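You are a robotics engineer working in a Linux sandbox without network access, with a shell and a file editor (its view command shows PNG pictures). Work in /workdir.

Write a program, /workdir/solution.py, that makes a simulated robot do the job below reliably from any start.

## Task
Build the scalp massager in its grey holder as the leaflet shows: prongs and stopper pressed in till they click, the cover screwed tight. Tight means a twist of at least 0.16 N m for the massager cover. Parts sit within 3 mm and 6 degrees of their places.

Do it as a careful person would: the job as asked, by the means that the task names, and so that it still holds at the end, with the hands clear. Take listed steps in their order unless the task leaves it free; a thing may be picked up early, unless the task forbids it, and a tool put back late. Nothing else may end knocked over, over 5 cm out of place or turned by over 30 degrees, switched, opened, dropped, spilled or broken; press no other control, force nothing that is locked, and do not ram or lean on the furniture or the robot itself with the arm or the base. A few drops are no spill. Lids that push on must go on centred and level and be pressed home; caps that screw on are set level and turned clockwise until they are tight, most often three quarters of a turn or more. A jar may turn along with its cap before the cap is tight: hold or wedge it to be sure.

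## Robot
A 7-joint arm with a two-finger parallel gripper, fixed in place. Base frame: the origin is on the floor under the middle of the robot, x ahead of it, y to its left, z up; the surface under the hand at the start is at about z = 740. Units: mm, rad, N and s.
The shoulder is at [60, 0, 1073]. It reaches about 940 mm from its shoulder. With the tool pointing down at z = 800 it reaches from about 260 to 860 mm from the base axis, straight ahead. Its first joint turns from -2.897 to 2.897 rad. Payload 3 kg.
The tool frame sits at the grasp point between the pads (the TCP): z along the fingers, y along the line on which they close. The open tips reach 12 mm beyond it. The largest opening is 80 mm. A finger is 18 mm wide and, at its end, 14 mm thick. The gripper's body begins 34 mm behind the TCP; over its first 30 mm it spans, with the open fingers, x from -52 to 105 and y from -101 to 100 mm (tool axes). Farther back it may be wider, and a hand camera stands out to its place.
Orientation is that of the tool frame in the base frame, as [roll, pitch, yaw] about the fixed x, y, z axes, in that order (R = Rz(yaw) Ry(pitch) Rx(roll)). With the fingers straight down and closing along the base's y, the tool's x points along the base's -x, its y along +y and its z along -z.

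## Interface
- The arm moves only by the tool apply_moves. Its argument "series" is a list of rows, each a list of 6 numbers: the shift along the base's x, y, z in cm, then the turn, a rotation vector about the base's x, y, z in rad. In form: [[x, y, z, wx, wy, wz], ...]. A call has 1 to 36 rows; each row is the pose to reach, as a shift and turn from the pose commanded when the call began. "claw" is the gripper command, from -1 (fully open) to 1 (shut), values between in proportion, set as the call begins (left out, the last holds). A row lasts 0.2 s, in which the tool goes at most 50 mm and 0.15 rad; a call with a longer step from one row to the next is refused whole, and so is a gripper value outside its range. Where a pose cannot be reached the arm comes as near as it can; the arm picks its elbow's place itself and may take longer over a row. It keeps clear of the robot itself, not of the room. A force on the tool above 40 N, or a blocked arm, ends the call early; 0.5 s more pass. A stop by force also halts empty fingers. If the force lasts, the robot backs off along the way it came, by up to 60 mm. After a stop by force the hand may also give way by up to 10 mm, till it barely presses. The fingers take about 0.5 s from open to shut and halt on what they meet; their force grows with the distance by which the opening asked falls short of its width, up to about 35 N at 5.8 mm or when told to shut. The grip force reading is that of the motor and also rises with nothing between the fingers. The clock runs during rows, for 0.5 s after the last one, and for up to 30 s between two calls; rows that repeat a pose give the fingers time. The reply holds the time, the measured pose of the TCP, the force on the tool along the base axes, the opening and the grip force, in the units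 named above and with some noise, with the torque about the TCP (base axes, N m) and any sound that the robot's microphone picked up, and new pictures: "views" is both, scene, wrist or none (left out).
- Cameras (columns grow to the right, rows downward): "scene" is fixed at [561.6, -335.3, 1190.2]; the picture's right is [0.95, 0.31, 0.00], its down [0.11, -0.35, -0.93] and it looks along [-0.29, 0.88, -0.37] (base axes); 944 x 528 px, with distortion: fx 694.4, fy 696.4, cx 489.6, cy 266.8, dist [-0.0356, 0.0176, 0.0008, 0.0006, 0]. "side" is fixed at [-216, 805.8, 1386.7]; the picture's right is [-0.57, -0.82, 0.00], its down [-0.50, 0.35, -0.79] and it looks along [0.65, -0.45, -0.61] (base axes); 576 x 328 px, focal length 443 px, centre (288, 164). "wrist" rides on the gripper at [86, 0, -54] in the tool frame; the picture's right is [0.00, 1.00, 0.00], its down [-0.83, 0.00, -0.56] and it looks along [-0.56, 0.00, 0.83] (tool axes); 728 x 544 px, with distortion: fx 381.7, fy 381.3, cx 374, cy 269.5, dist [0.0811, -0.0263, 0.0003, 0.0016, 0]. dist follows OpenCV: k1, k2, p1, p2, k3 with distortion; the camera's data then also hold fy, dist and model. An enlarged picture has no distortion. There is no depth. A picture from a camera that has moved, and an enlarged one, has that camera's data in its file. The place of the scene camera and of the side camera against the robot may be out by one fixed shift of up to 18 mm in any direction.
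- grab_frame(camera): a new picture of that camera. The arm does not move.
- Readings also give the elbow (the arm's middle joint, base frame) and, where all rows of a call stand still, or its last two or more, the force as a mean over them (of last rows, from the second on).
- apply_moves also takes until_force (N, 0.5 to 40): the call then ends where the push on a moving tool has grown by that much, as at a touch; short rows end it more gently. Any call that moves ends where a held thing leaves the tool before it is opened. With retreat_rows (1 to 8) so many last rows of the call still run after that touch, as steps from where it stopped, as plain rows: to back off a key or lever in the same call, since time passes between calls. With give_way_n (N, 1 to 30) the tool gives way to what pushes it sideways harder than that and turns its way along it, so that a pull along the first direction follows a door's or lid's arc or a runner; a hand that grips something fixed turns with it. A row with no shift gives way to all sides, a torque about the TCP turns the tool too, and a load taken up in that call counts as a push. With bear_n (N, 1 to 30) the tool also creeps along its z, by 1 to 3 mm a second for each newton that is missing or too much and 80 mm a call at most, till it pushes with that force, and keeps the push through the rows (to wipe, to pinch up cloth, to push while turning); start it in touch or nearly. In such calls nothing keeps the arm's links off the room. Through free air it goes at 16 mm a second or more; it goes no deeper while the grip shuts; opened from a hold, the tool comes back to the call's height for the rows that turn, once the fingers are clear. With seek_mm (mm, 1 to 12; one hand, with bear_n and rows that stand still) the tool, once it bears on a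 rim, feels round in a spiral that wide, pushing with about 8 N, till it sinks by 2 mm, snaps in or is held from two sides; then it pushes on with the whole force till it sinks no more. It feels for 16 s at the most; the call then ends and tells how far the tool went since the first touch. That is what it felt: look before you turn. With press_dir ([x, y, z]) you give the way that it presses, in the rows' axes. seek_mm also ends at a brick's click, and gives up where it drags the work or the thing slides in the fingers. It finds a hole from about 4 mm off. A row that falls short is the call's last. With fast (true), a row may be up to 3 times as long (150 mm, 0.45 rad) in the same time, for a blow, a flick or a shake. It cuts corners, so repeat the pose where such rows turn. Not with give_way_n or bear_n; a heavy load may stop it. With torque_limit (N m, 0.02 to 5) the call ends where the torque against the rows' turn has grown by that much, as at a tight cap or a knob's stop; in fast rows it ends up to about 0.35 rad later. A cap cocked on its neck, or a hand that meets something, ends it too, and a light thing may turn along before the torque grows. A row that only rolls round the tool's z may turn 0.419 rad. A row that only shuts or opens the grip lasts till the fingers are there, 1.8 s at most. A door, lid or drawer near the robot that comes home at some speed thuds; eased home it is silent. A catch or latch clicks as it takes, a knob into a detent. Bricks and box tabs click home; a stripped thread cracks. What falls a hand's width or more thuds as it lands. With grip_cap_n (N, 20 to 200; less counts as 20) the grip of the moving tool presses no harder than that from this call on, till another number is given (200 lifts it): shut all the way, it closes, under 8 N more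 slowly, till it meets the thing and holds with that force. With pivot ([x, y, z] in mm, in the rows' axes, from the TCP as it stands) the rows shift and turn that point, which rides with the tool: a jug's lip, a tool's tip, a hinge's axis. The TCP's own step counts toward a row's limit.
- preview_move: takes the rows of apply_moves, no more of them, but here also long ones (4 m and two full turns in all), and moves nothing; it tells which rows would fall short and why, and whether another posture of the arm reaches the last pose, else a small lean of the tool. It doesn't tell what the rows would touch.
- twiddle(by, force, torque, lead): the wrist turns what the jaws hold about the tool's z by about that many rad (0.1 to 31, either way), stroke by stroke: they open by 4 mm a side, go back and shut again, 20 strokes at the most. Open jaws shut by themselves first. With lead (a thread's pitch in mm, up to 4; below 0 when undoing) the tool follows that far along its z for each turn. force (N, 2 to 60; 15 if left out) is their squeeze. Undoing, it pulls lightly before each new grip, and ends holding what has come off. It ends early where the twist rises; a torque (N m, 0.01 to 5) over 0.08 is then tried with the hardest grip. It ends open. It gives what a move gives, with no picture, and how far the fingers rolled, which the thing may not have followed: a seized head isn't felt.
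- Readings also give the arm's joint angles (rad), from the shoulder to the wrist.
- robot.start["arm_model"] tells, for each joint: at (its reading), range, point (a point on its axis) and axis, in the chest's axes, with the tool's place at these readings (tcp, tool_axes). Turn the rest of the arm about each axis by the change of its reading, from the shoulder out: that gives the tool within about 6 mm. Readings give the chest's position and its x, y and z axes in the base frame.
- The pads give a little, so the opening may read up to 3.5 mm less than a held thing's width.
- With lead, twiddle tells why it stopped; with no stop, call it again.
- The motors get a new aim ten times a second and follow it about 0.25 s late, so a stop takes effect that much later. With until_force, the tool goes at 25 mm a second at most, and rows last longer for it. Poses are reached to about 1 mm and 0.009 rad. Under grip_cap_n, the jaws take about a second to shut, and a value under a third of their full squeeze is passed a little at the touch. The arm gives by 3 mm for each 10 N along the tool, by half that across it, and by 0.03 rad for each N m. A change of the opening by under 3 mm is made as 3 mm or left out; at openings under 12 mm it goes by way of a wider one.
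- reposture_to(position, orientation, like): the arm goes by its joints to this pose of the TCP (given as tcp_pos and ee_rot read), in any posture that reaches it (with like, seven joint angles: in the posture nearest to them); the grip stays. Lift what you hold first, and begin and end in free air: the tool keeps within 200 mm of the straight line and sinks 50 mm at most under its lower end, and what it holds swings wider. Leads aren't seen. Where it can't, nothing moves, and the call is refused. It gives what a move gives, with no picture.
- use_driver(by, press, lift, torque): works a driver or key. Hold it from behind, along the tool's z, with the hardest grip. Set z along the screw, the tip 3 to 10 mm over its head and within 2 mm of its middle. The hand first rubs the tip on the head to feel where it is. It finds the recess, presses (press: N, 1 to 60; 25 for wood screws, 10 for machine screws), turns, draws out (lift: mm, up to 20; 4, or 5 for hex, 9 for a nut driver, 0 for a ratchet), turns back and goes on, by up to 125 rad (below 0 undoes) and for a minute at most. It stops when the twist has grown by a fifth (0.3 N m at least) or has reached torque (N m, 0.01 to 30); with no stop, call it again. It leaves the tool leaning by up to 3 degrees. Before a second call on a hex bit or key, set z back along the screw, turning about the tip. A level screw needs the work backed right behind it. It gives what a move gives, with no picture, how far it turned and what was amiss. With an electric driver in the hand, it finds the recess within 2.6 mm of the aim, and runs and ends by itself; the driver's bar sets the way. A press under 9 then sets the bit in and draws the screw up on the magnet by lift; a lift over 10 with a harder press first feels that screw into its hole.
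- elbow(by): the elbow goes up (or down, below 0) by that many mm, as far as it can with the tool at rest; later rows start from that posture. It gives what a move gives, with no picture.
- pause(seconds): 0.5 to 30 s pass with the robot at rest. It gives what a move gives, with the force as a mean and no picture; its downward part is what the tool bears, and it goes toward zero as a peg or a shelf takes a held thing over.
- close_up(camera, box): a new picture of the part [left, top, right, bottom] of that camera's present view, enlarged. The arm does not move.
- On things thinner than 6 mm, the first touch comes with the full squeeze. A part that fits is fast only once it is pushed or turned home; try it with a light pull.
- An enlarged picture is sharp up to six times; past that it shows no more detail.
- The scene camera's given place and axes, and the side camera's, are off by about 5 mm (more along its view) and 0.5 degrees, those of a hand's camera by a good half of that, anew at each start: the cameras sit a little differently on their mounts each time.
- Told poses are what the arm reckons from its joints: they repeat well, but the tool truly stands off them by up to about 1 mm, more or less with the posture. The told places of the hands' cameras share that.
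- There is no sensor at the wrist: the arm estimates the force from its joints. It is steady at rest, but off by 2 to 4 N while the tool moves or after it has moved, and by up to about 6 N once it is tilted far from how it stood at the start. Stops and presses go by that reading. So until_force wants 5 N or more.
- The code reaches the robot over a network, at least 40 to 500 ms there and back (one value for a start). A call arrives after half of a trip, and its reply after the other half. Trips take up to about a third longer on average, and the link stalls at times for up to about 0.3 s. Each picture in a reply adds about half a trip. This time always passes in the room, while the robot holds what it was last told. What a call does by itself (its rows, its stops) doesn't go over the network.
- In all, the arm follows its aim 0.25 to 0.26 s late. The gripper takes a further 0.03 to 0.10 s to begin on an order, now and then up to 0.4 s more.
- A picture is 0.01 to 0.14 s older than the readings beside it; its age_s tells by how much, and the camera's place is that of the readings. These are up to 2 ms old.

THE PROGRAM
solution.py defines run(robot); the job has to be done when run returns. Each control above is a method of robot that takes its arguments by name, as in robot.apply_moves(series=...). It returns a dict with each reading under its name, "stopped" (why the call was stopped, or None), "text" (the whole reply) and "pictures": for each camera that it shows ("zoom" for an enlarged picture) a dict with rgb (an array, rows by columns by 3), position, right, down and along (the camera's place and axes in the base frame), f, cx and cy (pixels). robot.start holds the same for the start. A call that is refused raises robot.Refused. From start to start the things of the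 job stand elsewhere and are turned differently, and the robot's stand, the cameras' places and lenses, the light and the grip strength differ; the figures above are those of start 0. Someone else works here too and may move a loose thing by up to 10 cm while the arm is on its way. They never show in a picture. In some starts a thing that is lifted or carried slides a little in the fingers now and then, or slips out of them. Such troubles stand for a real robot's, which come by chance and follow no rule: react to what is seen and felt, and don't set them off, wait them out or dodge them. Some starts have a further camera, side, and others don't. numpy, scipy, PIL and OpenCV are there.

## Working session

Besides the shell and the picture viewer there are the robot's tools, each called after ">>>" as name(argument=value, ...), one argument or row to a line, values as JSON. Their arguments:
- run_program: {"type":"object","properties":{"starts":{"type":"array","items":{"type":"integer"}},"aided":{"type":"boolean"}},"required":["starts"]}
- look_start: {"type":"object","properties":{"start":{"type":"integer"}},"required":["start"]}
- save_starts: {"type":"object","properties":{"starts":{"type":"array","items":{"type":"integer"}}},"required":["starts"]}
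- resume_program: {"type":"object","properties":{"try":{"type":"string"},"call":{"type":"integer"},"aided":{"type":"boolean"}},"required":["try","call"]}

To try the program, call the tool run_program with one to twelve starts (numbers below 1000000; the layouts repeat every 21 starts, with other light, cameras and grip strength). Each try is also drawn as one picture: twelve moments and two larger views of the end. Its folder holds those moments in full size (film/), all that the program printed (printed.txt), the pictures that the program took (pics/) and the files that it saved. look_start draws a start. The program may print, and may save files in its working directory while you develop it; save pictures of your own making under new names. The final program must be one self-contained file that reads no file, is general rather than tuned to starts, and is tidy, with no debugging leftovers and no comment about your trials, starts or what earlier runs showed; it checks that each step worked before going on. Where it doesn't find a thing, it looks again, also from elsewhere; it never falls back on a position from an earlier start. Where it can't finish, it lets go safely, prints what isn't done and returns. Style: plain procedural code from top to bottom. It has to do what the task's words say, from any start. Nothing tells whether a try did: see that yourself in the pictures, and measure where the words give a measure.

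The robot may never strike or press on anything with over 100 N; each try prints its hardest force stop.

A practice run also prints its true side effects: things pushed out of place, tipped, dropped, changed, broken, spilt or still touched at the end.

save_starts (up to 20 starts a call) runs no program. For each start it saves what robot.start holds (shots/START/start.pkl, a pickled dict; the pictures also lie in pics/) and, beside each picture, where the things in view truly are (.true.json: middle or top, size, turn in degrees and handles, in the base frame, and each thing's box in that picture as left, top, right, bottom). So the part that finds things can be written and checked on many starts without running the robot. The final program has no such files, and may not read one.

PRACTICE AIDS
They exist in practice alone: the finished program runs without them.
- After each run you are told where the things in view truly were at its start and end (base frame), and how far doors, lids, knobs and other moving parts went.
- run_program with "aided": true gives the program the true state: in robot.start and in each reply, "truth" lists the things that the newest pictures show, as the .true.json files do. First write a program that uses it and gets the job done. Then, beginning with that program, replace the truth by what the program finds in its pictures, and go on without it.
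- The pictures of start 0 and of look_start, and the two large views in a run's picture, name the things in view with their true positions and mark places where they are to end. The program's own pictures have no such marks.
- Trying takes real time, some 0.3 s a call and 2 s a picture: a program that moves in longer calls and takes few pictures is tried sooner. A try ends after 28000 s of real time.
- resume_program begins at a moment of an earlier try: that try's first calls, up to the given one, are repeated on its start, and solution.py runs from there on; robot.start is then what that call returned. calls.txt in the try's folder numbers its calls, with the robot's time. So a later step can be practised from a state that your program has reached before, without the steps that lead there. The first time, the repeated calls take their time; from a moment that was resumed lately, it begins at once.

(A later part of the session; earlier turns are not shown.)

>>> run_program(
  starts=[1,0,8,17,6,12],
)

```text
start 1: the program ran to its end; ended at 798 s after 455 calls; force stops 0; side effects: none; picture: runs/030_start1/film.png
truly, at the start (base frame, mm): prong plate middle [786.0, 187.0, 747.0], turned 93.0 degrees; oil tank middle [918.0, 177.0, 776.0], turned 79.0 degrees; roller prong middle [849.0, 48.0, 747.0], turned 151.0 degrees; roller prong middle [620.0, -98.0, 746.0], turned -34.0 degrees; roller prong middle [882.0, -126.0, 746.0], turned 167.0 degrees; roller prong middle [724.0, 8.0, 746.0], turned 155.0 degrees; massager cover middle [757.0, -164.0, 774.0], turned -168.0 degrees; filler stopper middle [665.0, -175.0, 783.0], turned 90.0 degrees; prong block middle [665.0, -90.0, 760.0], turned -90.0 degrees
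truly, at the end (base frame, mm): prong plate middle [811.0, -29.0, 791.0], turned 91.0 degrees; oil tank middle [811.0, -30.0, 825.0], turned 65.0 degrees; roller prong middle [794.0, -13.0, 781.0], turned 114.0 degrees; roller prong middle [827.0, -46.0, 781.0], turned 169.0 degrees; roller prong middle [827.0, -13.0, 781.0], turned -144.0 degrees; roller prong middle [795.0, -46.0, 781.0], turned 87.0 degrees; massager cover middle [811.0, -29.0, 823.0], turned -47.0 degrees; filler stopper middle [811.0, -30.0, 864.0], turned -179.0 degrees; prong block middle [665.0, -90.0, 760.0], turned -90.0 degrees; massager leaflet middle [1092.0, 54.0, 873.0], turned -94.0 degrees; address label middle [763.0, 375.0, 815.0], turned -90.0 degrees
truly, parts that move: pink mailer right inner wall turns from 90 (shut) to 0 (open) degrees: 0 at the start, 0 to 0 on the way, 0 at the end; pink mailer right wall top turns from 90 (shut) to 0 (open) degrees: 0 at the start, 0 to 0 on the way, 0 at the end; pink mailer right outer wall turns from 90 (shut) to 0 (open) degrees: -0 at the start, -0 to -0 on the way, -0 at the end; pink mailer right back ear turns from 90 (shut) to 0 (open) degrees: 0 at the start, 0 to 0 on the way, 0 at the end; pink mailer right front ear turns from 90 (shut) to 0 (open) degrees: -0 at the start, -0 to -0 on the way, -0 at the end
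The massager is built.
cpu 96 73 pics 456 calls 6 clicks

start 0: the program ran to its end; ended at 922 s after 517 calls; force stops 0; side effects: none; picture: runs/030_start0/film.png
truly, at the start (base frame, mm): prong plate middle [197.0, 477.0, 747.0], turned -25.0 degrees; oil tank middle [415.0, 595.0, 776.0], turned -129.0 degrees; roller prong middle [481.0, 244.0, 746.0], turned -164.0 degrees; roller prong middle [245.0, 628.0, 746.0], turned -127.0 degrees; roller prong middle [302.0, 525.0, 746.0], turned 178.0 degrees; roller prong middle [434.0, 380.0, 750.0], turned -23.0 degrees; roller prong middle [511.0, 472.0, 746.0], turned -23.0 degrees; massager cover middle [566.0, 388.0, 774.0], turned 173.0 degrees; filler stopper middle [412.0, 258.0, 783.0], turned 132.0 degrees; prong block middle [355.0, 321.0, 760.0], turned -48.0 degrees
truly, at the end (base frame, mm): prong plate middle [417.0, 445.0, 791.0], turned -45.0 degrees; oil tank middle [417.0, 445.0, 825.0], turned 153.0 degrees; roller prong middle [417.0, 445.0, 781.0], turned -29.0 degrees; roller prong middle [418.0, 422.0, 781.0], turned -63.0 degrees; roller prong middle [394.0, 445.0, 781.0], turned 164.0 degrees; roller prong middle [417.0, 468.0, 781.0], turned -101.0 degrees; massager cover middle [417.0, 445.0, 823.0], turned -172.0 degrees; filler stopper middle [417.0, 445.0, 864.0], turned 133.0 degrees; prong block middle [355.0, 321.0, 760.0], turned -48.0 degrees; massager leaflet middle [561.0, 702.0, 873.0], turned -53.0 degrees; address label middle [98.0, 699.0, 815.0], turned -45.0 degrees
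truly, parts that move: pink mailer right inner wall turns from 90 (shut) to 0 (open) degrees: 0 at the start, 0 to 0 on the way, 0 at the end; pink mailer right wall top turns from 90 (shut) to 0 (open) degrees: 0 at the start, 0 to 0 on the way, 0 at the end; pink mailer right outer wall turns from 90 (shut) to 0 (open) degrees: -0 at the start, -0 to -0 on the way, -0 at the end
place tank: the tank does not go into its place
place tank: the tank does not sit in its place
place tank: the tank does not go into its place
The massager is built.
cpu 73 73 pics 518 calls 6 clicks

start 8: the program ran to its end; ended at 1191 s after 655 calls; force stops 0; side effects: none; picture: runs/030_start8/film.png
truly, at the start (base frame, mm): prong plate middle [133.0, 537.0, 747.0], turned 4.0 degrees; oil tank middle [265.0, 594.0, 776.0], turned -103.0 degrees; roller prong middle [461.0, 606.0, 746.0], turned 90.0 degrees; roller prong middle [120.0, 385.0, 746.0], turned -49.0 degrees; roller prong middle [301.0, 330.0, 746.0], turned -6.0 degrees; roller prong middle [372.0, 614.0, 746.0], turned 122.0 degrees; roller prong middle [366.0, 590.0, 746.0], turned 62.0 degrees; massager cover middle [535.0, 455.0, 774.0], turned -71.0 degrees; filler stopper middle [547.0, 355.0, 783.0], turned -176.0 degrees; prong block middle [462.0, 350.0, 760.0], turned 4.0 degrees; address label middle [-25.0, 463.0, 815.0], turned 0.0 degrees; balm tin middle [-45.0, 355.0, 750.0], turned 0.0 degrees; label feeder middle [-25.0, 506.0, 777.0], turned 0.0 degrees
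truly, at the end (base frame, mm): prong plate middle [379.0, 510.0, 791.0], turned 1.0 degrees; oil tank middle [265.0, 594.0, 776.0], turned -103.0 degrees; roller prong middle [461.0, 606.0, 746.0], turned 90.0 degrees; roller prong middle [123.0, 527.0, 746.0], turned -87.0 degrees; roller prong middle [184.0, 463.0, 746.0], turned -5.0 degrees; roller prong middle [372.0, 617.0, 746.0], turned 103.0 degrees; roller prong middle [379.0, 510.0, 781.0], turned -130.0 degrees; massager cover middle [535.0, 455.0, 774.0], turned -71.0 degrees; filler stopper middle [547.0, 355.0, 783.0], turned -176.0 degrees; address label middle [-25.0, 463.0, 815.0], turned 0.0 degrees; label feeder middle [-25.0, 506.0, 777.0], turned 0.0 degrees; balm tin middle [-45.0, 355.0, 750.0], turned 0.0 degrees; prong block middle [462.0, 350.0, 760.0], turned 4.0 degrees; pink mailer right inner wall middle [-137.0, 439.0, 741.0], turned to 0.0 degrees (shut 90.0, open 0.0); massager leaflet middle [350.0, 787.0, 873.0], turned 9.0 degrees; pink mailer right wall top middle [-169.0, 439.0, 741.0], turned to 0.0 degrees (shut 90.0, open 0.0)
truly, parts that move: pink mailer right inner wall turns from 90 (shut) to 0 (open) degrees: 0 at the start, 0 to 0 on the way, 0 at the end; pink mailer right wall top turns from 90 (shut) to 0 (open) degrees: 0 at the start, 0 to 0 on the way, 0 at the end; pink mailer right outer wall turns from 90 (shut) to 0 (open) degrees: -0 at the start, -0 to -0 on the way, -0 at the end; pink mailer right front ear turns from 90 (shut) to 0 (open) degrees: -0 at the start, -0 to -0 on the way, -0 at the end; pink mailer right back ear turns from 90 (shut) to 0 (open) degrees: 0 at the start, 0 to 0 on the way, 0 at the end
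place prong: the prong does not sit in its place
place prong: the hand did not get to its place
place prong: the prong cannot be brought to its place as it is held
place prong: the hand did not get to its place
place prong: the place that seemed free is not
place prong: the hand did not get to its place
place prong: the prong cannot be taken where it lies
place prong: the prong cannot be taken where it lies
Not done: place prong, press home, place tank, place cover, screw cover, place stopper.
cpu 190 101 pics 656 calls 1 clicks

start 17: the program ran to its end; ended at 1187 s after 576 calls; force stops 0; side effects: none; picture: runs/030_start17/film.png
truly, at the start (base frame, mm): prong plate middle [375.0, 437.0, 747.0], turned -126.0 degrees; oil tank middle [436.0, 604.0, 776.0], turned 61.0 degrees; roller prong middle [443.0, 401.0, 746.0], turned -128.0 degrees; roller prong middle [558.0, 294.0, 746.0], turned 3.0 degrees; roller prong middle [702.0, 426.0, 746.0], turned -11.0 degrees; roller prong middle [565.0, 613.0, 746.0], turned 43.0 degrees; roller prong middle [466.0, 243.0, 746.0], turned -82.0 degrees; massager cover middle [649.0, 328.0, 774.0], turned -110.0 degrees; filler stopper middle [554.0, 244.0, 783.0], turned 135.0 degrees; prong block middle [494.0, 303.0, 760.0], turned -45.0 degrees; address label middle [239.0, 699.0, 815.0], turned -45.0 degrees; balm tin middle [148.0, 636.0, 750.0], turned -45.0 degrees; label feeder middle [269.0, 729.0, 777.0], turned -45.0 degrees
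truly, at the end (base frame, mm): prong plate middle [558.0, 446.0, 791.0], turned 135.0 degrees; oil tank middle [559.0, 447.0, 825.0], turned 30.0 degrees; roller prong middle [558.0, 470.0, 781.0], turned -57.0 degrees; roller prong middle [558.0, 423.0, 781.0], turned 121.0 degrees; roller prong middle [581.0, 447.0, 781.0], turned 158.0 degrees; roller prong middle [535.0, 446.0, 781.0], turned -60.0 degrees; roller prong middle [558.0, 446.0, 781.0], turned -114.0 degrees; massager cover middle [558.0, 446.0, 823.0], turned -88.0 degrees; filler stopper middle [559.0, 447.0, 864.0], turned 122.0 degrees; prong block middle [492.0, 303.0, 760.0], turned -44.0 degrees; massager leaflet middle [748.0, 655.0, 873.0], turned -38.0 degrees; address label middle [239.0, 699.0, 815.0], turned -45.0 degrees
truly, parts that move: pink mailer right inner wall turns from 90 (shut) to 0 (open) degrees: 0 at the start, 0 to 0 on the way, 0 at the end; pink mailer right wall top turns from 90 (shut) to 0 (open) degrees: 0 at the start, 0 to 0 on the way, 0 at the end; pink mailer right front ear turns from 90 (shut) to 0 (open) degrees: -0 at the start, -0 to -0 on the way, -0 at the end; pink mailer right outer wall turns from 90 (shut) to 0 (open) degrees: -0 at the start, -0 to -0 on the way, -0 at the end
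place plate: the arm was stopped on its way: the held thing left the tool
place plate: the plate is no longer where it was
place plate: the plate has slipped out of the fingers
place prong: the arm was stopped on its way: the held thing left the tool
place cover: the arm was stopped on its way: the held thing left the tool
The massager is built.
cpu 112 97 pics 577 calls 6 clicks

start 6: the program ran to its end; ended at 1047 s after 552 calls; force stops 0; side effects: none; picture: runs/030_start6/film.png
truly, at the start (base frame, mm): prong plate middle [259.0, 632.0, 747.0], turned -62.0 degrees; oil tank middle [248.0, 806.0, 776.0], turned 101.0 degrees; roller prong middle [363.0, 746.0, 746.0], turned -50.0 degrees; roller prong middle [260.0, 444.0, 746.0], turned -137.0 degrees; roller prong middle [382.0, 490.0, 746.0], turned -118.0 degrees; roller prong middle [368.0, 367.0, 746.0], turned 107.0 degrees; roller prong middle [532.0, 640.0, 746.0], turned -20.0 degrees; massager cover middle [493.0, 464.0, 774.0], turned -21.0 degrees; filler stopper middle [417.0, 382.0, 783.0], turned 135.0 degrees; prong block middle [357.0, 442.0, 760.0], turned -45.0 degrees
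truly, at the end (base frame, mm): prong plate middle [417.0, 588.0, 791.0], turned -43.0 degrees; oil tank middle [417.0, 589.0, 825.0], turned -91.0 degrees; roller prong middle [417.0, 565.0, 781.0], turned 134.0 degrees; roller prong middle [394.0, 587.0, 781.0], turned -23.0 degrees; roller prong middle [440.0, 588.0, 781.0], turned 158.0 degrees; roller prong middle [416.0, 611.0, 781.0], turned -111.0 degrees; roller prong middle [417.0, 588.0, 781.0], turned 6.0 degrees; massager cover middle [417.0, 588.0, 823.0], turned -3.0 degrees; filler stopper middle [417.0, 589.0, 864.0], turned 120.0 degrees; prong block middle [357.0, 442.0, 760.0], turned -45.0 degrees; massager leaflet middle [611.0, 802.0, 873.0], turned -40.0 degrees; address label middle [98.0, 840.0, 815.0], turned -45.0 degrees
truly, parts that move: pink mailer right inner wall turns from 90 (shut) to 0 (open) degrees: 0 at the start, 0 to 0 on the way, 0 at the end; pink mailer right wall top turns from 90 (shut) to 0 (open) degrees: 0 at the start, 0 to 0 on the way, 0 at the end; pink mailer right outer wall turns from 90 (shut) to 0 (open) degrees: -0 at the start, -0 to -0 on the way, -0 at the end; pink mailer right back ear turns from 90 (shut) to 0 (open) degrees: 0 at the start, 0 to 0 on the way, 0 at the end
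place plate: the plate is no longer where it was
place tank: the arm was stopped on its way: the held thing left the tool
place tank: the tank does not go into its place
The massager is built.
cpu 89 87 pics 553 calls 6 clicks

start 12: the program ran to its end; ended at 1501 s after 507 calls; force stops 0; side effects: none; picture: runs/030_start12/film.png
truly, at the start (base frame, mm): prong plate middle [361.0, 376.0, 747.0], turned 106.0 degrees; oil tank middle [373.0, 510.0, 776.0], turned -87.0 degrees; roller prong middle [463.0, 610.0, 746.0], turned 47.0 degrees; roller prong middle [563.0, 635.0, 746.0], turned 32.0 degrees; roller prong middle [317.0, 630.0, 746.0], turned 103.0 degrees; roller prong middle [786.0, 435.0, 746.0], turned -9.0 degrees; roller prong middle [624.0, 581.0, 746.0], turned 84.0 degrees; massager cover middle [739.0, 529.0, 774.0], turned -147.0 degrees; filler stopper middle [700.0, 393.0, 783.0], turned -165.0 degrees; address label middle [175.0, 463.0, 815.0], turned 0.0 degrees; label feeder middle [175.0, 506.0, 777.0], turned 0.0 degrees; pink mailer right inner wall middle [63.0, 438.0, 741.0], turned to 0.0 degrees (shut 90.0, open 0.0); balm tin middle [155.0, 355.0, 750.0], turned 0.0 degrees; pink mailer right wall top middle [31.0, 438.0, 741.0], turned to 0.0 degrees (shut 90.0, open 0.0); pink mailer right back ear middle [-9.0, 526.0, 741.0], turned to 0.0 degrees (shut 90.0, open 0.0); pink mailer right outer wall middle [-2.0, 439.0, 741.0], turned to -0.0 degrees (shut 90.0, open 0.0)
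truly, at the end (base frame, mm): prong plate middle [580.0, 524.0, 796.0], turned -169.0 degrees; oil tank middle [373.0, 510.0, 776.0], turned -87.0 degrees; roller prong middle [463.0, 610.0, 746.0], turned 47.0 degrees; roller prong middle [563.0, 635.0, 746.0], turned 32.0 degrees; roller prong middle [317.0, 630.0, 746.0], turned 103.0 degrees; roller prong middle [579.0, 516.0, 799.0], turned 178.0 degrees; roller prong middle [591.0, 594.0, 746.0], turned 21.0 degrees; massager cover middle [739.0, 529.0, 774.0], turned -147.0 degrees; filler stopper middle [700.0, 393.0, 783.0], turned -165.0 degrees; prong block middle [618.0, 371.0, 760.0], turned 15.0 degrees; massager leaflet middle [469.0, 781.0, 873.0], turned -3.0 degrees
truly, parts that move: pink mailer right inner wall turns from 90 (shut) to 0 (open) degrees: 0 at the start, 0 to 0 on the way, 0 at the end; pink mailer right wall top turns from 90 (shut) to 0 (open) degrees: 0 at the start, 0 to 0 on the way, 0 at the end; pink mailer right back ear turns from 90 (shut) to 0 (open) degrees: 0 at the start, 0 to 0 on the way, 0 at the end; pink mailer right outer wall turns from 90 (shut) to 0 (open) degrees: -0 at the start, -0 to -0 on the way, -0 at the end; pink mailer right lid wing turns from 90 (shut) to 0 (open) degrees: 0 at the start, 0 to 0 on the way, 0 at the end; pink mailer right front ear turns from 90 (shut) to 0 (open) degrees: -0 at the start, -0 to -0 on the way, -0 at the end
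place prong: the prong does not go into its place
place prong: the prong does not go into its place
place prong: the prong is not where it was put
place prong: not to be seen: prong
place prong: not to be seen: prong
place prong: not to be seen: prong
place prong: not to be seen: prong
place prong: not to be seen: prong
Not done: place prong, press home, place tank, place cover, screw cover, place stopper.
cpu 741 142 pics 507 calls 0 clicks
```

```bash
cd /workdir/runs; cat > ../dev/tr.sh <<'E'
#!/bin/bash
# tr.sh run start [from] [to]: compact trace
grep -v "try \|notch\|posture off" /workdir/runs/$(printf %03d $1)_start$2/trace.txt | awk -F'[][ ]' -v a=${3:-0} -v b=${4:-99999} '$2>=a && $2<=b' | sed -E 's/ lean / L/g; s/ yaw / Y/g; s/, /,/g; s/  +/ /g' | cut -c1-170
E
chmod +x ../dev/tr.sh; ../dev/tr.sh 30 12 28 330 | head -60
```

```text
[29 p11] shove [615.3,578.4,747.0] L83.1 Y-160.8 False 1 20.8 [-33. 29. 0.] => [592.9,591.4,747.0] L83.1 Y167.0
[34 p12] hover prong [615.3,578.4,747.0] L83.1 Y-160.8 -> [615.8,578.4,747.0] L83.1 Y-160.9 0.93
[40 p12] reached,left -0.1 off [-0.1 0.4 0.1]
[46 p13] shove [613.6,584.4,747.0] L83.1 Y155.4 False 3 17.0 [-36. -7. 0.] => [599.7,583.8,747.0] L83.1 Y167.5
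[50 p14] hover prong [613.6,584.4,747.0] L83.1 Y155.4 -> [614.3,584.9,747.0] L83.1 Y155.7 0.96
[56 p14] reached,left 1.3 off [-0.5 -0.9 -1.2]
[61 p15] shove [608.6,577.8,747.0] L83.1 Y-178.3 False 1 20.8 [-42. 28. 0.] => [583.1,590.5,747.0] L83.1 Y161.4
[65 p16] hover prong [608.6,577.8,747.0] L83.1 Y-178.3 -> [607.9,578.3,747.0] L83.1 Y-177.9 0.96
[71 p16] reached,left 0.6 off [ 0.2 0.3 -0.6]
[81 p19] fetch plate [360.1,374.5,740.2] L0.0 Y106.3 (0,0) 5 28
[85 p20] hover plate [360.1,374.5,740.2] L0.0 Y106.3 -> [360.5,375.7,740.1] L0.0 Y105.9 0.97
[91 p20] reached,left -0.3 off [ 0.1 -0.2 0.3]
[92 p20] grip 11.4
[93 p21] held [360.5,375.7,740.1] L0.0 Y105.9 -> [360.5,375.5,740.0] L0.0 Y106.3 0.94
[96 p22] in hand [524.1,509.7,830.5] L0.2 Y-179.9 -> [523.3,510.2,830.5] L0.1 Y-179.6 0.89
[101 p22] lowered plate [0. 0. 0.] left 0.0
[106 p23] refit plate [579.7,509.5,783.8] L0.2 Y179.8 -> [579.5,509.4,784.1] L0.0 Y179.6 0.95
[108 p24] fetch prong [779.9,428.3,747.0] L83.1 Y-124.7 (-1,24) 3 25
[112 p25] hover prong [779.9,428.3,747.0] L83.1 Y-124.7 -> [780.5,428.2,747.0] L83.1 Y-124.5 1.0
[118 p25] reached,left -0.3 off [0. 0.6 0.3]
[119 p25] grip 12.8
[120 p26] held [780.5,428.2,747.0] L83.1 Y-124.5 -> [780.3,429.5,746.9] L83.1 Y-124.2 1.0
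[122 p26] REFUSED it found no way there; nothing moved [779.4,425.0,829.5] L156.3 Y-124.3 -> [631.0,456.0,874.5] L121.1 Y134.2 [ 0.49 1.09 0.04 1.1 0.26 0.6 -0.66] [0.42 
[125 p27] in hand [625.3,462.2,870.4] L0.1 Y134.8 -> [625.1,462.0,878.4] L3.2 Y134.8 0.58
[125 p27] refit plate [579.5,509.4,784.1] L0.0 Y179.6 -> [578.8,510.1,784.2] L0.0 Y179.5 0.97
[130 p27] lowered prong [0. 0. 0.] left 16.6
[135 p27] lowered prong [-2.1 2.1 0. ] left 16.6
[140 p27] lowered prong [ 2.1 -2.1 -0. ] left 16.4
[145 p27] lowered prong [-4.2 4.3 0. ] left 16.4
[150 p27] lowered prong [ 4.2 -4.3 -0. ] left 16.3
[151 p27] TROUBLE place_prong the prong does not go into its place
[159 p27] parked [388.8,394.9,746.9] L83.0 Y-120.0 left 1.2
[164 p28] fetch prong [388.9,394.6,746.9] L83.0 Y-120.0 (1,38) 5 25
[168 p29] hover prong [388.9,394.6,746.9] L83.0 Y-120.0 -> [392.3,401.3,747.0] L83.1 Y-121.1 0.97
[172 p29] reached,left -0.3 off [-0.3 -0.2 0.2]
[173 p29] grip 13.0
[174 p30] held [392.3,401.3,747.0] L83.1 Y-121.1 -> [391.5,401.6,747.0] L83.1 Y-121.8 0.92
[178 p31] in hand [557.8,489.2,870.4] L0.1 Y44.4 -> [557.2,489.8,870.6] L0.2 Y44.4 0.89
[178 p31] refit plate [578.8,510.1,784.2] L0.0 Y179.5 -> [579.1,508.7,784.1] L0.0 Y-180.0 0.08
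[182 p31] lowered prong [0. 0. 0.] left 10.0
[187 p31] lowered prong [-2.1 -2.1 0. ] left 9.5
[191 p31] lowered prong [ 2.1 2.1 -0. ] left 10.3
[197 p31] lowered prong [-4.2 -4.2 0. ] left 8.1
[202 p31] lowered prong [ 4.2 4.2 -0. ] left 10.7
[203 p31] TROUBLE place_prong the prong does not go into its place
[210 p31] parked [385.9,397.8,746.9] L83.0 Y-150.0 left -0.5
[215 p32] fetch prong [386.2,397.8,746.9] L83.0 Y-150.0 (1,38) 5 25
[219 p33] hover prong [386.2,397.8,746.9] L83.0 Y-150.0 -> [385.6,398.2,747.0] L83.1 Y-150.0 0.94
[223 p33] reached,left 0.1 off [-0.2 -0. -0.3]
[224 p33] grip 13.0
[225 p34] held [385.6,398.2,747.0] L83.1 Y-150.0 -> [385.3,398.6,747.0] L83.1 Y-150.2 0.9
[229 p35] in hand [563.9,484.2,869.9] L0.2 Y59.5 -> [563.4,484.5,869.8] L0.3 Y59.5 0.94
[229 p35] refit plate [578.8,510.1,784.2] L0.0 Y179.5 -> [581.7,513.6,784.4] L0.0 Y175.5 0.07
[235 p35] lowered prong [0. 0. 0.] left 9.6
[241 p35] lowered prong [-1.5 -2.6 0. ] left 8.4
[246 p35] lowered prong [ 1.5 2.6 -0. ] left 10.3
[252 p35] lowered prong [-3. -5.2 0. ] left 0.5
[258 p36] refit plate [578.8,510.1,784.2] L0.0 Y179.5 -> [579.8,514.2,784.2] L0.0 Y177.7 0.14
[258 p36] refit head [578.8,510.1,788.8] L0.0 Y179.5 -> [577.2,510.1,788.4] L2.2 Y179.4 0.28
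[258 p36] TROUBLE place_prong the prong is not where it was put
```

```bash
cd /workdir && ls && ls dev && wc -l dev/[a-z]_*.py
```

```text
__pycache__
dev
pics
runs
shots
solution.py
start0
a_head.py
b_kin.py
c_shapes.py
ch.py
collect.py
d_vision.py
e_search.py
ed.py
f_room.py
g_motion.py
h_survey.py
i_grasps.py
j_handling.py
k_job.py
lib.py
lint.py
lm.py
meas.py
meas2.py
meas3.py
meas4.py
mk.sh
mont.py
sol_025.txt
sv.py
t1.py
t2.py
t3.py
t4.py
t5.py
t6.py
t7.py
t8.py
t9.py
tr.sh
x0.py
z_cal.py
z_log.py
z_res.py
z_survey.py
z_x1.py
   92 dev/a_head.py
   64 dev/b_kin.py
  120 dev/c_shapes.py
  183 dev/d_vision.py
  156 dev/e_search.py
  157 dev/f_room.py
  106 dev/g_motion.py
  162 dev/h_survey.py
  242 dev/i_grasps.py
  296 dev/j_handling.py
  207 dev/k_job.py
   29 dev/z_cal.py
   33 dev/z_log.py
    5 dev/z_res.py
    8 dev/z_survey.py
   42 dev/z_x1.py
 1902 total
```

```bash
cd /workdir && cat dev/a_head.py dev/b_kin.py dev/c_shapes.py
```

```text
"""Build the scalp massager in its holder: plate, five prongs, tank, cover, stopper.

Lengths are in mm, and poses are 4 x 4 matrices in the base frame.
"""
import itertools
from functools import cache

import cv2
import numpy as np
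from scipy.ndimage import binary_erosion, map_coordinates
from scipy.spatial.transform import Rotation

TABLE = 740.0
UP = np.array([0.0, 0.0, 1.0])

arm = {}     # the robot, its model and its latest readings
world = {}   # what the pictures have shown so far


class Trouble(Exception):
    """A step did not go as planned; it may be tried again after a new look."""


# ---------------------------------------------------------------- poses

def pose(position=(0, 0, 0), axes=np.eye(3)):
    result = np.eye(4)
    result[:3, :3], result[:3, 3] = axes, position
    return result


def turn(axis, degrees):
    return pose(axes=cv2.Rodrigues(np.radians(degrees) * np.eye(3)['xyz'.index(axis)])[0])


def flat(x, y, z, yaw=0.0):
    return pose((x, y, z)) @ turn('z', yaw)


def raised(place, height):
    return pose(UP * height) @ place


def apply(place, points):
    """Points in the frame of one pose, or of each of a stack of poses, in base coordinates."""
    points = np.asarray(points, float)
    origin = place[..., :3, 3] if points.ndim == 1 else place[..., None, :3, 3]
    return points @ np.swapaxes(place[..., :3, :3], -1, -2) + origin


def inv(place):
    return np.linalg.inv(place)


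def unit(vector):
    return vector / (np.linalg.norm(vector, axis=-1, keepdims=True) + 1e-12)


def bearing(vector):
    return np.degrees(np.arctan2(vector[1], vector[0]))


def heading(yaw):
    return turn('z', yaw)[:3, 0]


def apart(one, other):
    """The distance (mm) and the angle (rad) between two poses."""
    angle = Rotation.from_matrix(one[:3, :3] @ other[:3, :3].T).magnitude()
    return np.linalg.norm(one[:3, 3] - other[:3, 3]), angle


def lean(place):
    """Degrees between a pose's z axis and the vertical."""
    return np.degrees(np.arccos(np.clip(place[2, 2], -1, 1)))


def hand_down(position, yaw, tilt=0.0, roll=0.0):
    """A tool pose with the fingers down and the camera toward yaw; a tilt above 0 raises the camera."""
    return flat(*position, yaw) @ turn('x', 180 + roll) @ turn('y', tilt)


def between(start, end, shares):
    """Poses on the straight way from start to end."""
    shares = np.asarray(shares, float)[:, None]
    spin = Rotation.from_matrix(end[:3, :3] @ start[:3, :3].T).as_rotvec()
    result = np.tile(start, (len(shares), 1, 1))
    result[:, :3, :3] = Rotation.from_rotvec(shares * spin).as_matrix() @ start[:3, :3]
    result[:, :3, 3] += shares * (end[:3, 3] - start[:3, 3])
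    return result


# ---------------------------------------------------------------- the arm's kinematics

def learn_arm(start):
    model = start['arm_model']
    chest = pose(start['chest position'], np.array(start['chest axes']).T)
    arm['zero'] = np.array(model['at'])
    arm['low'], arm['high'] = np.array(model['range']).T
    arm['points'] = apply(chest, model['point'])
    arm['axes'] = unit(np.array(model['axis']) @ chest[:3, :3].T)
    arm['zero tool'] = pose(start['tcp_pos'], Rotation.from_euler('xyz', start['ee_rot']).as_matrix())


def forward(joints):
    """For a stack of postures: a point on each joint's axis, the axes, and the tool poses."""
    link = np.tile(np.eye(4), (len(joints), 1, 1))
    points, axes = [], []
    for j, (point, axis) in enumerate(zip(arm['points'], arm['axes'])):
        points.append(apply(link, point))
        axes.append(link[:, :3, :3] @ axis)
        step = np.tile(np.eye(4), (len(joints), 1, 1))
        step[:, :3, :3] = Rotation.from_rotvec((joints[:, j] - arm['zero'][j])[:, None] * axis).as_matrix()
        step[:, :3, 3] = point - step[:, :3, :3] @ point
        link = link @ step
    return np.stack(points, 1), np.stack(axes, 1), link @ arm['zero tool']


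def joint_room(joints):
    """How far each posture stays from the joints' ends and from a stretched elbow (rad)."""
    room = np.minimum(joints - arm['low'], arm['high'] - joints).min(-1)
    return np.minimum(room, joints[..., 3] - 0.5)


def solve(targets, joints, steps=8, relax=False):
    """Postures for a stack of tool poses by the least joint motion, and whether they get there.

    With relax, the spare freedom is used to keep the joints off their ends and the elbow up.
    """
    joints = np.array(joints, float)
    for step in range(steps + 1):
        points, axes, tools = forward(joints)
        spin = Rotation.from_matrix(targets[..., :3, :3] @ np.swapaxes(tools[:, :3, :3], 1, 2)).as_rotvec()
        error = np.c_[(targets[..., :3, 3] - tools[:, :3, 3]) / 300, spin]
        if step == steps:
            return joints, np.linalg.norm(error, axis=1) < 0.004
        jacobian = np.concatenate([np.cross(axes, tools[:, None, :3, 3] - points) / 300, axes], 2)
        across = np.swapaxes(jacobian, 1, 2)
        inverse = jacobian @ np.linalg.inv(across @ jacobian + 0.001 * np.eye(6))
        change = (inverse @ error[..., None])[..., 0]
        if relax and step < steps - 6:
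            wish = np.exp(4 * (arm['low'] - joints)) - np.exp(4 * (joints - arm['high']))
            wish[:, 2] -= 0.08 * joints[:, 2]
            change += wish - (inverse @ across @ wish[..., None])[..., 0]
        change /= np.maximum(1, np.abs(change).max(1, keepdims=True) / 0.4)
        joints = np.clip(joints + change, arm['low'], arm['high'])


def seed_postures(target):
    swing = np.radians(bearing(target[:3, 3] - arm['points'][0]))
    seeds = [[swing + side, 0.5, -1.2 * side, 1.9, bend, 0.8, roll]
             for side, bend in ((0, 0), (0.6, 1.2), (-0.6, -1.2), (0.5, -1.2), (-0.5, 1.2))
             for roll in (1.0, -1.0, -2.8)]
    return np.array(seeds + [arm['joints']])



# ---------------------------------------------------------------- shapes

def turned(profile, x=0.0, y=0.0):
    """A round solid about an upright axis, from rows of (z, inner radius, outer radius)."""
    return {'middle': (x, y), 'half': (1, 1), 'round': True, 'profile': np.array(profile, float)}


def disc(radius, z, x=0.0, y=0.0):
    return turned([(z, 0, radius), (z + 0.1, 0, radius)], x, y)


def box(x, y, z, hollow=False):
    """A box from the ranges of its coordinates; a hollow one cuts into the solids listed before it."""
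    return {'middle': (np.mean(x), np.mean(y)), 'half': (np.ptp(x) / 2, np.ptp(y) / 2), 'round': False,
            'profile': np.array([(min(z), hollow, 1), (max(z), hollow, 1)], float)}


HOLES = [(0, 0), (16.3, 16.3), (-16.3, 16.3), (-16.3, -16.3), (16.3, -16.3)]
SEAT = 44.0          # the plate's underside above the holder's
FLOOR = 4.6          # the plate's floor above its underside
PRONG_LENGTH = 32.5  # from the collar to the tip
STOPPER_ON_BLOCK = flat(102, 0, 40)

# A part's z axis points up once it is built in, and its origin lies in the face that it then rests on.
SHAPES = {
    'holder': [box((-55.6, 55.6), (-55.6, 55.6), (0.8, 4.9)),
               turned([(4.9, 36, 47.8), (SEAT, 36, 47.8), (SEAT, 41.7, 47.8), (48.2, 41.7, 47.8), (49, 41.7, 46.6)]),
               box((-50, 50), (-8.3, 8.3), (SEAT, 50), hollow=True)],
    'plate': [turned([(0, 0, 39.6), (1.2, 0, 40.7), (FLOOR, 0, 40.7), (FLOOR, 34.8, 36.4), (14.6, 34.8, 36.4)]),
              box((43, 55.2), (-6, 6), (0, 14.5)), box((-55.2, -43), (-6, 6), (0, 14.5)),
              box((-44, 44), (-6, 6), (0, FLOOR))],
    'prong': [turned([(-30.8, 0, 1.8), (-30, 0, 2.5), (-27.5, 0, 3.5), (-12, 0, 4.8), (0, 0, 4.8), (0, 0, 7.0),
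                      (3.5, 0, 7.1), (3.5, 0, 5.5), (15.9, 0, 5.5), (16.6, 0, 4.9)])],
    'tank': [turned([(0, 0, 32.4), (1.3, 0, 33.55), (38, 0, 33.55), (46, 0, 10.6), (72, 0, 10.6)])],
    'cover': [turned([(0, 37.5, 41), (6, 37.5, 40.5), (40, 37.5, 40.4), (42.2, 35, 39.3), (50, 12.6, 21.6),
                      (66.7, 12.6, 21.6), (67.6, 12.6, 20.8)])],
    'stopper': [turned([(-8, 0, 6.5), (0, 0, 6.5), (0, 0, 10.45), (13, 0, 10.45), (13.9, 0, 9.4)])],
    'block': [box((-88, 122), (-28, 28), (0, 3)), box((-88, 122), (-21, 21), (3, 40))],
    'leaflet': [box((-210, 210), (0, 2), (0, 297))],
    'plate holes': [disc(5.15, FLOOR, *hole) for hole in HOLES],
    'block holes': [disc(5.15, 40, 34 * k) for k in range(-2, 3)],
    'tank mouth': [disc(7.0, 72)],
}
SHAPES['head'] = [turned(SHAPES['prong'][0]['profile'][5:])]
SHAPES['heads'] = [turned(SHAPES['head'][0]['profile'] + (FLOOR, 0, 0), *hole) for hole in HOLES]

HAND_BODY = [box((-17, 17), (-100, 100), (-60, -34)), box((-25, 25), (-100, 100), (-100, -60)),
             box((-52, -17), (-16, 16), (-80, -45)), box((17, 76), (-10, 10), (-90, -62)),
             box((76, 98), (-13, 13), (-81, -49)), box((98, 108), (-13, 13), (-75, -57)),
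             box((-42, 42), (-95, 95), (-160, -100))]


def fingers(opening):
    return [box((-9.5, 9.5), (side * opening / 2, side * (opening / 2 + thickness)), z)
            for side in (-1, 1)
            for thickness, z in ((15, (-6, 12)), (18.5, (-11, -6)), (22, (-17, -11)), (25.5, (-34, -17)))]


def inside(solids, points):
    result = np.zeros(points.shape[:-1], bool)
    for solid in solids:
        z, inner, outer = solid['profile'].T
        level = (points[..., 2] >= z[0]) & (points[..., 2] <= z[-1])
        some = points[level]
        across = np.abs(some[:, :2] - solid['middle']) / solid['half']
        size = np.hypot(*across.T) if solid['round'] else np.maximum(*across.T)
        result[level] = np.where(size < np.interp(some[:, 2], z, outer),
                                 size >= np.interp(some[:, 2], z, inner), result[level])
    return result


def corners(solid):
    """The solid's surface as a grid of vertices: along its profile, and round its axis."""
    rows = solid['profile']
    path = np.r_[rows[:, [2, 0]], rows[::-1, [1, 0]]]
    path = path[np.abs(path - np.roll(path, 1, 0)).sum(1) > 0]
    angles = np.linspace(0, 2 * np.pi, 60, endpoint=False)
    ring = np.c_[np.cos(angles), np.sin(angles)] if solid['round'] else [(1, 1), (-1, 1), (-1, -1), (1, -1)]
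    xy = path[:, None, :1] * np.multiply(ring, solid['half']) + solid['middle']
    return np.dstack([xy, np.repeat(path[:, 1:], len(ring), 1)])


@cache
def creases(kind):
    """Points on the edges between a shape's facets: place, direction, and both facets' normals."""
    found = []
    for grid in map(corners, SHAPES[kind]):
        onward, around = np.roll(grid, -1, 0) - grid, np.roll(grid, -1, 1) - grid
        normals = unit(np.cross(around + np.roll(around, -1, 0), onward))
        for edges, axis in ((onward, 1), (around, 0)):
            flats = [a.reshape(-1, 3) for a in (grid, edges, normals, np.roll(normals, 1, axis))]
            for k, (start, edge, one, other) in enumerate(zip(*flats)):
                share = np.linalg.norm(edge) / 2.0
                count = round(share) if share > 1 else int(k * share % 1 < share)
                found += [(start + edge * (i + 0.5) / count, unit(edge), one, other) for i in range(count)]
    points, _, one, other = found = np.array(found).swapaxes(0, 1)
    return found[:, inside(SHAPES[kind], points - 0.03 * (one + other))]


@cache
def skin(kind):
    """Points a millimetre apart all over a shape's surface."""
    vertices = np.concatenate([corners(solid).reshape(-1, 3) for solid in SHAPES[kind]])
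    axes = [np.linspace(low + 0.01, high - 0.01, int(high - low) + 2)
            for low, high in zip(vertices.min(0), vertices.max(0))]
    grid = np.stack(np.meshgrid(*axes), -1)
    filled = inside(SHAPES[kind], grid)
    return grid[filled & ~binary_erosion(filled)]


def box_skin(boxes, spacing):
    found = []
    for vertices in (corners(solid).reshape(-1, 3) for solid in boxes):
        low, high = vertices.min(0), vertices.max(0)
        axes = [np.linspace(a, b, int((b - a) / spacing) + 2) for a, b in zip(low, high)]
        grid = np.stack(np.meshgrid(*axes), -1).reshape(-1, 3)
        found.append(grid[((grid == low) | (grid == high)).any(1)])
    return np.concatenate(found)
```

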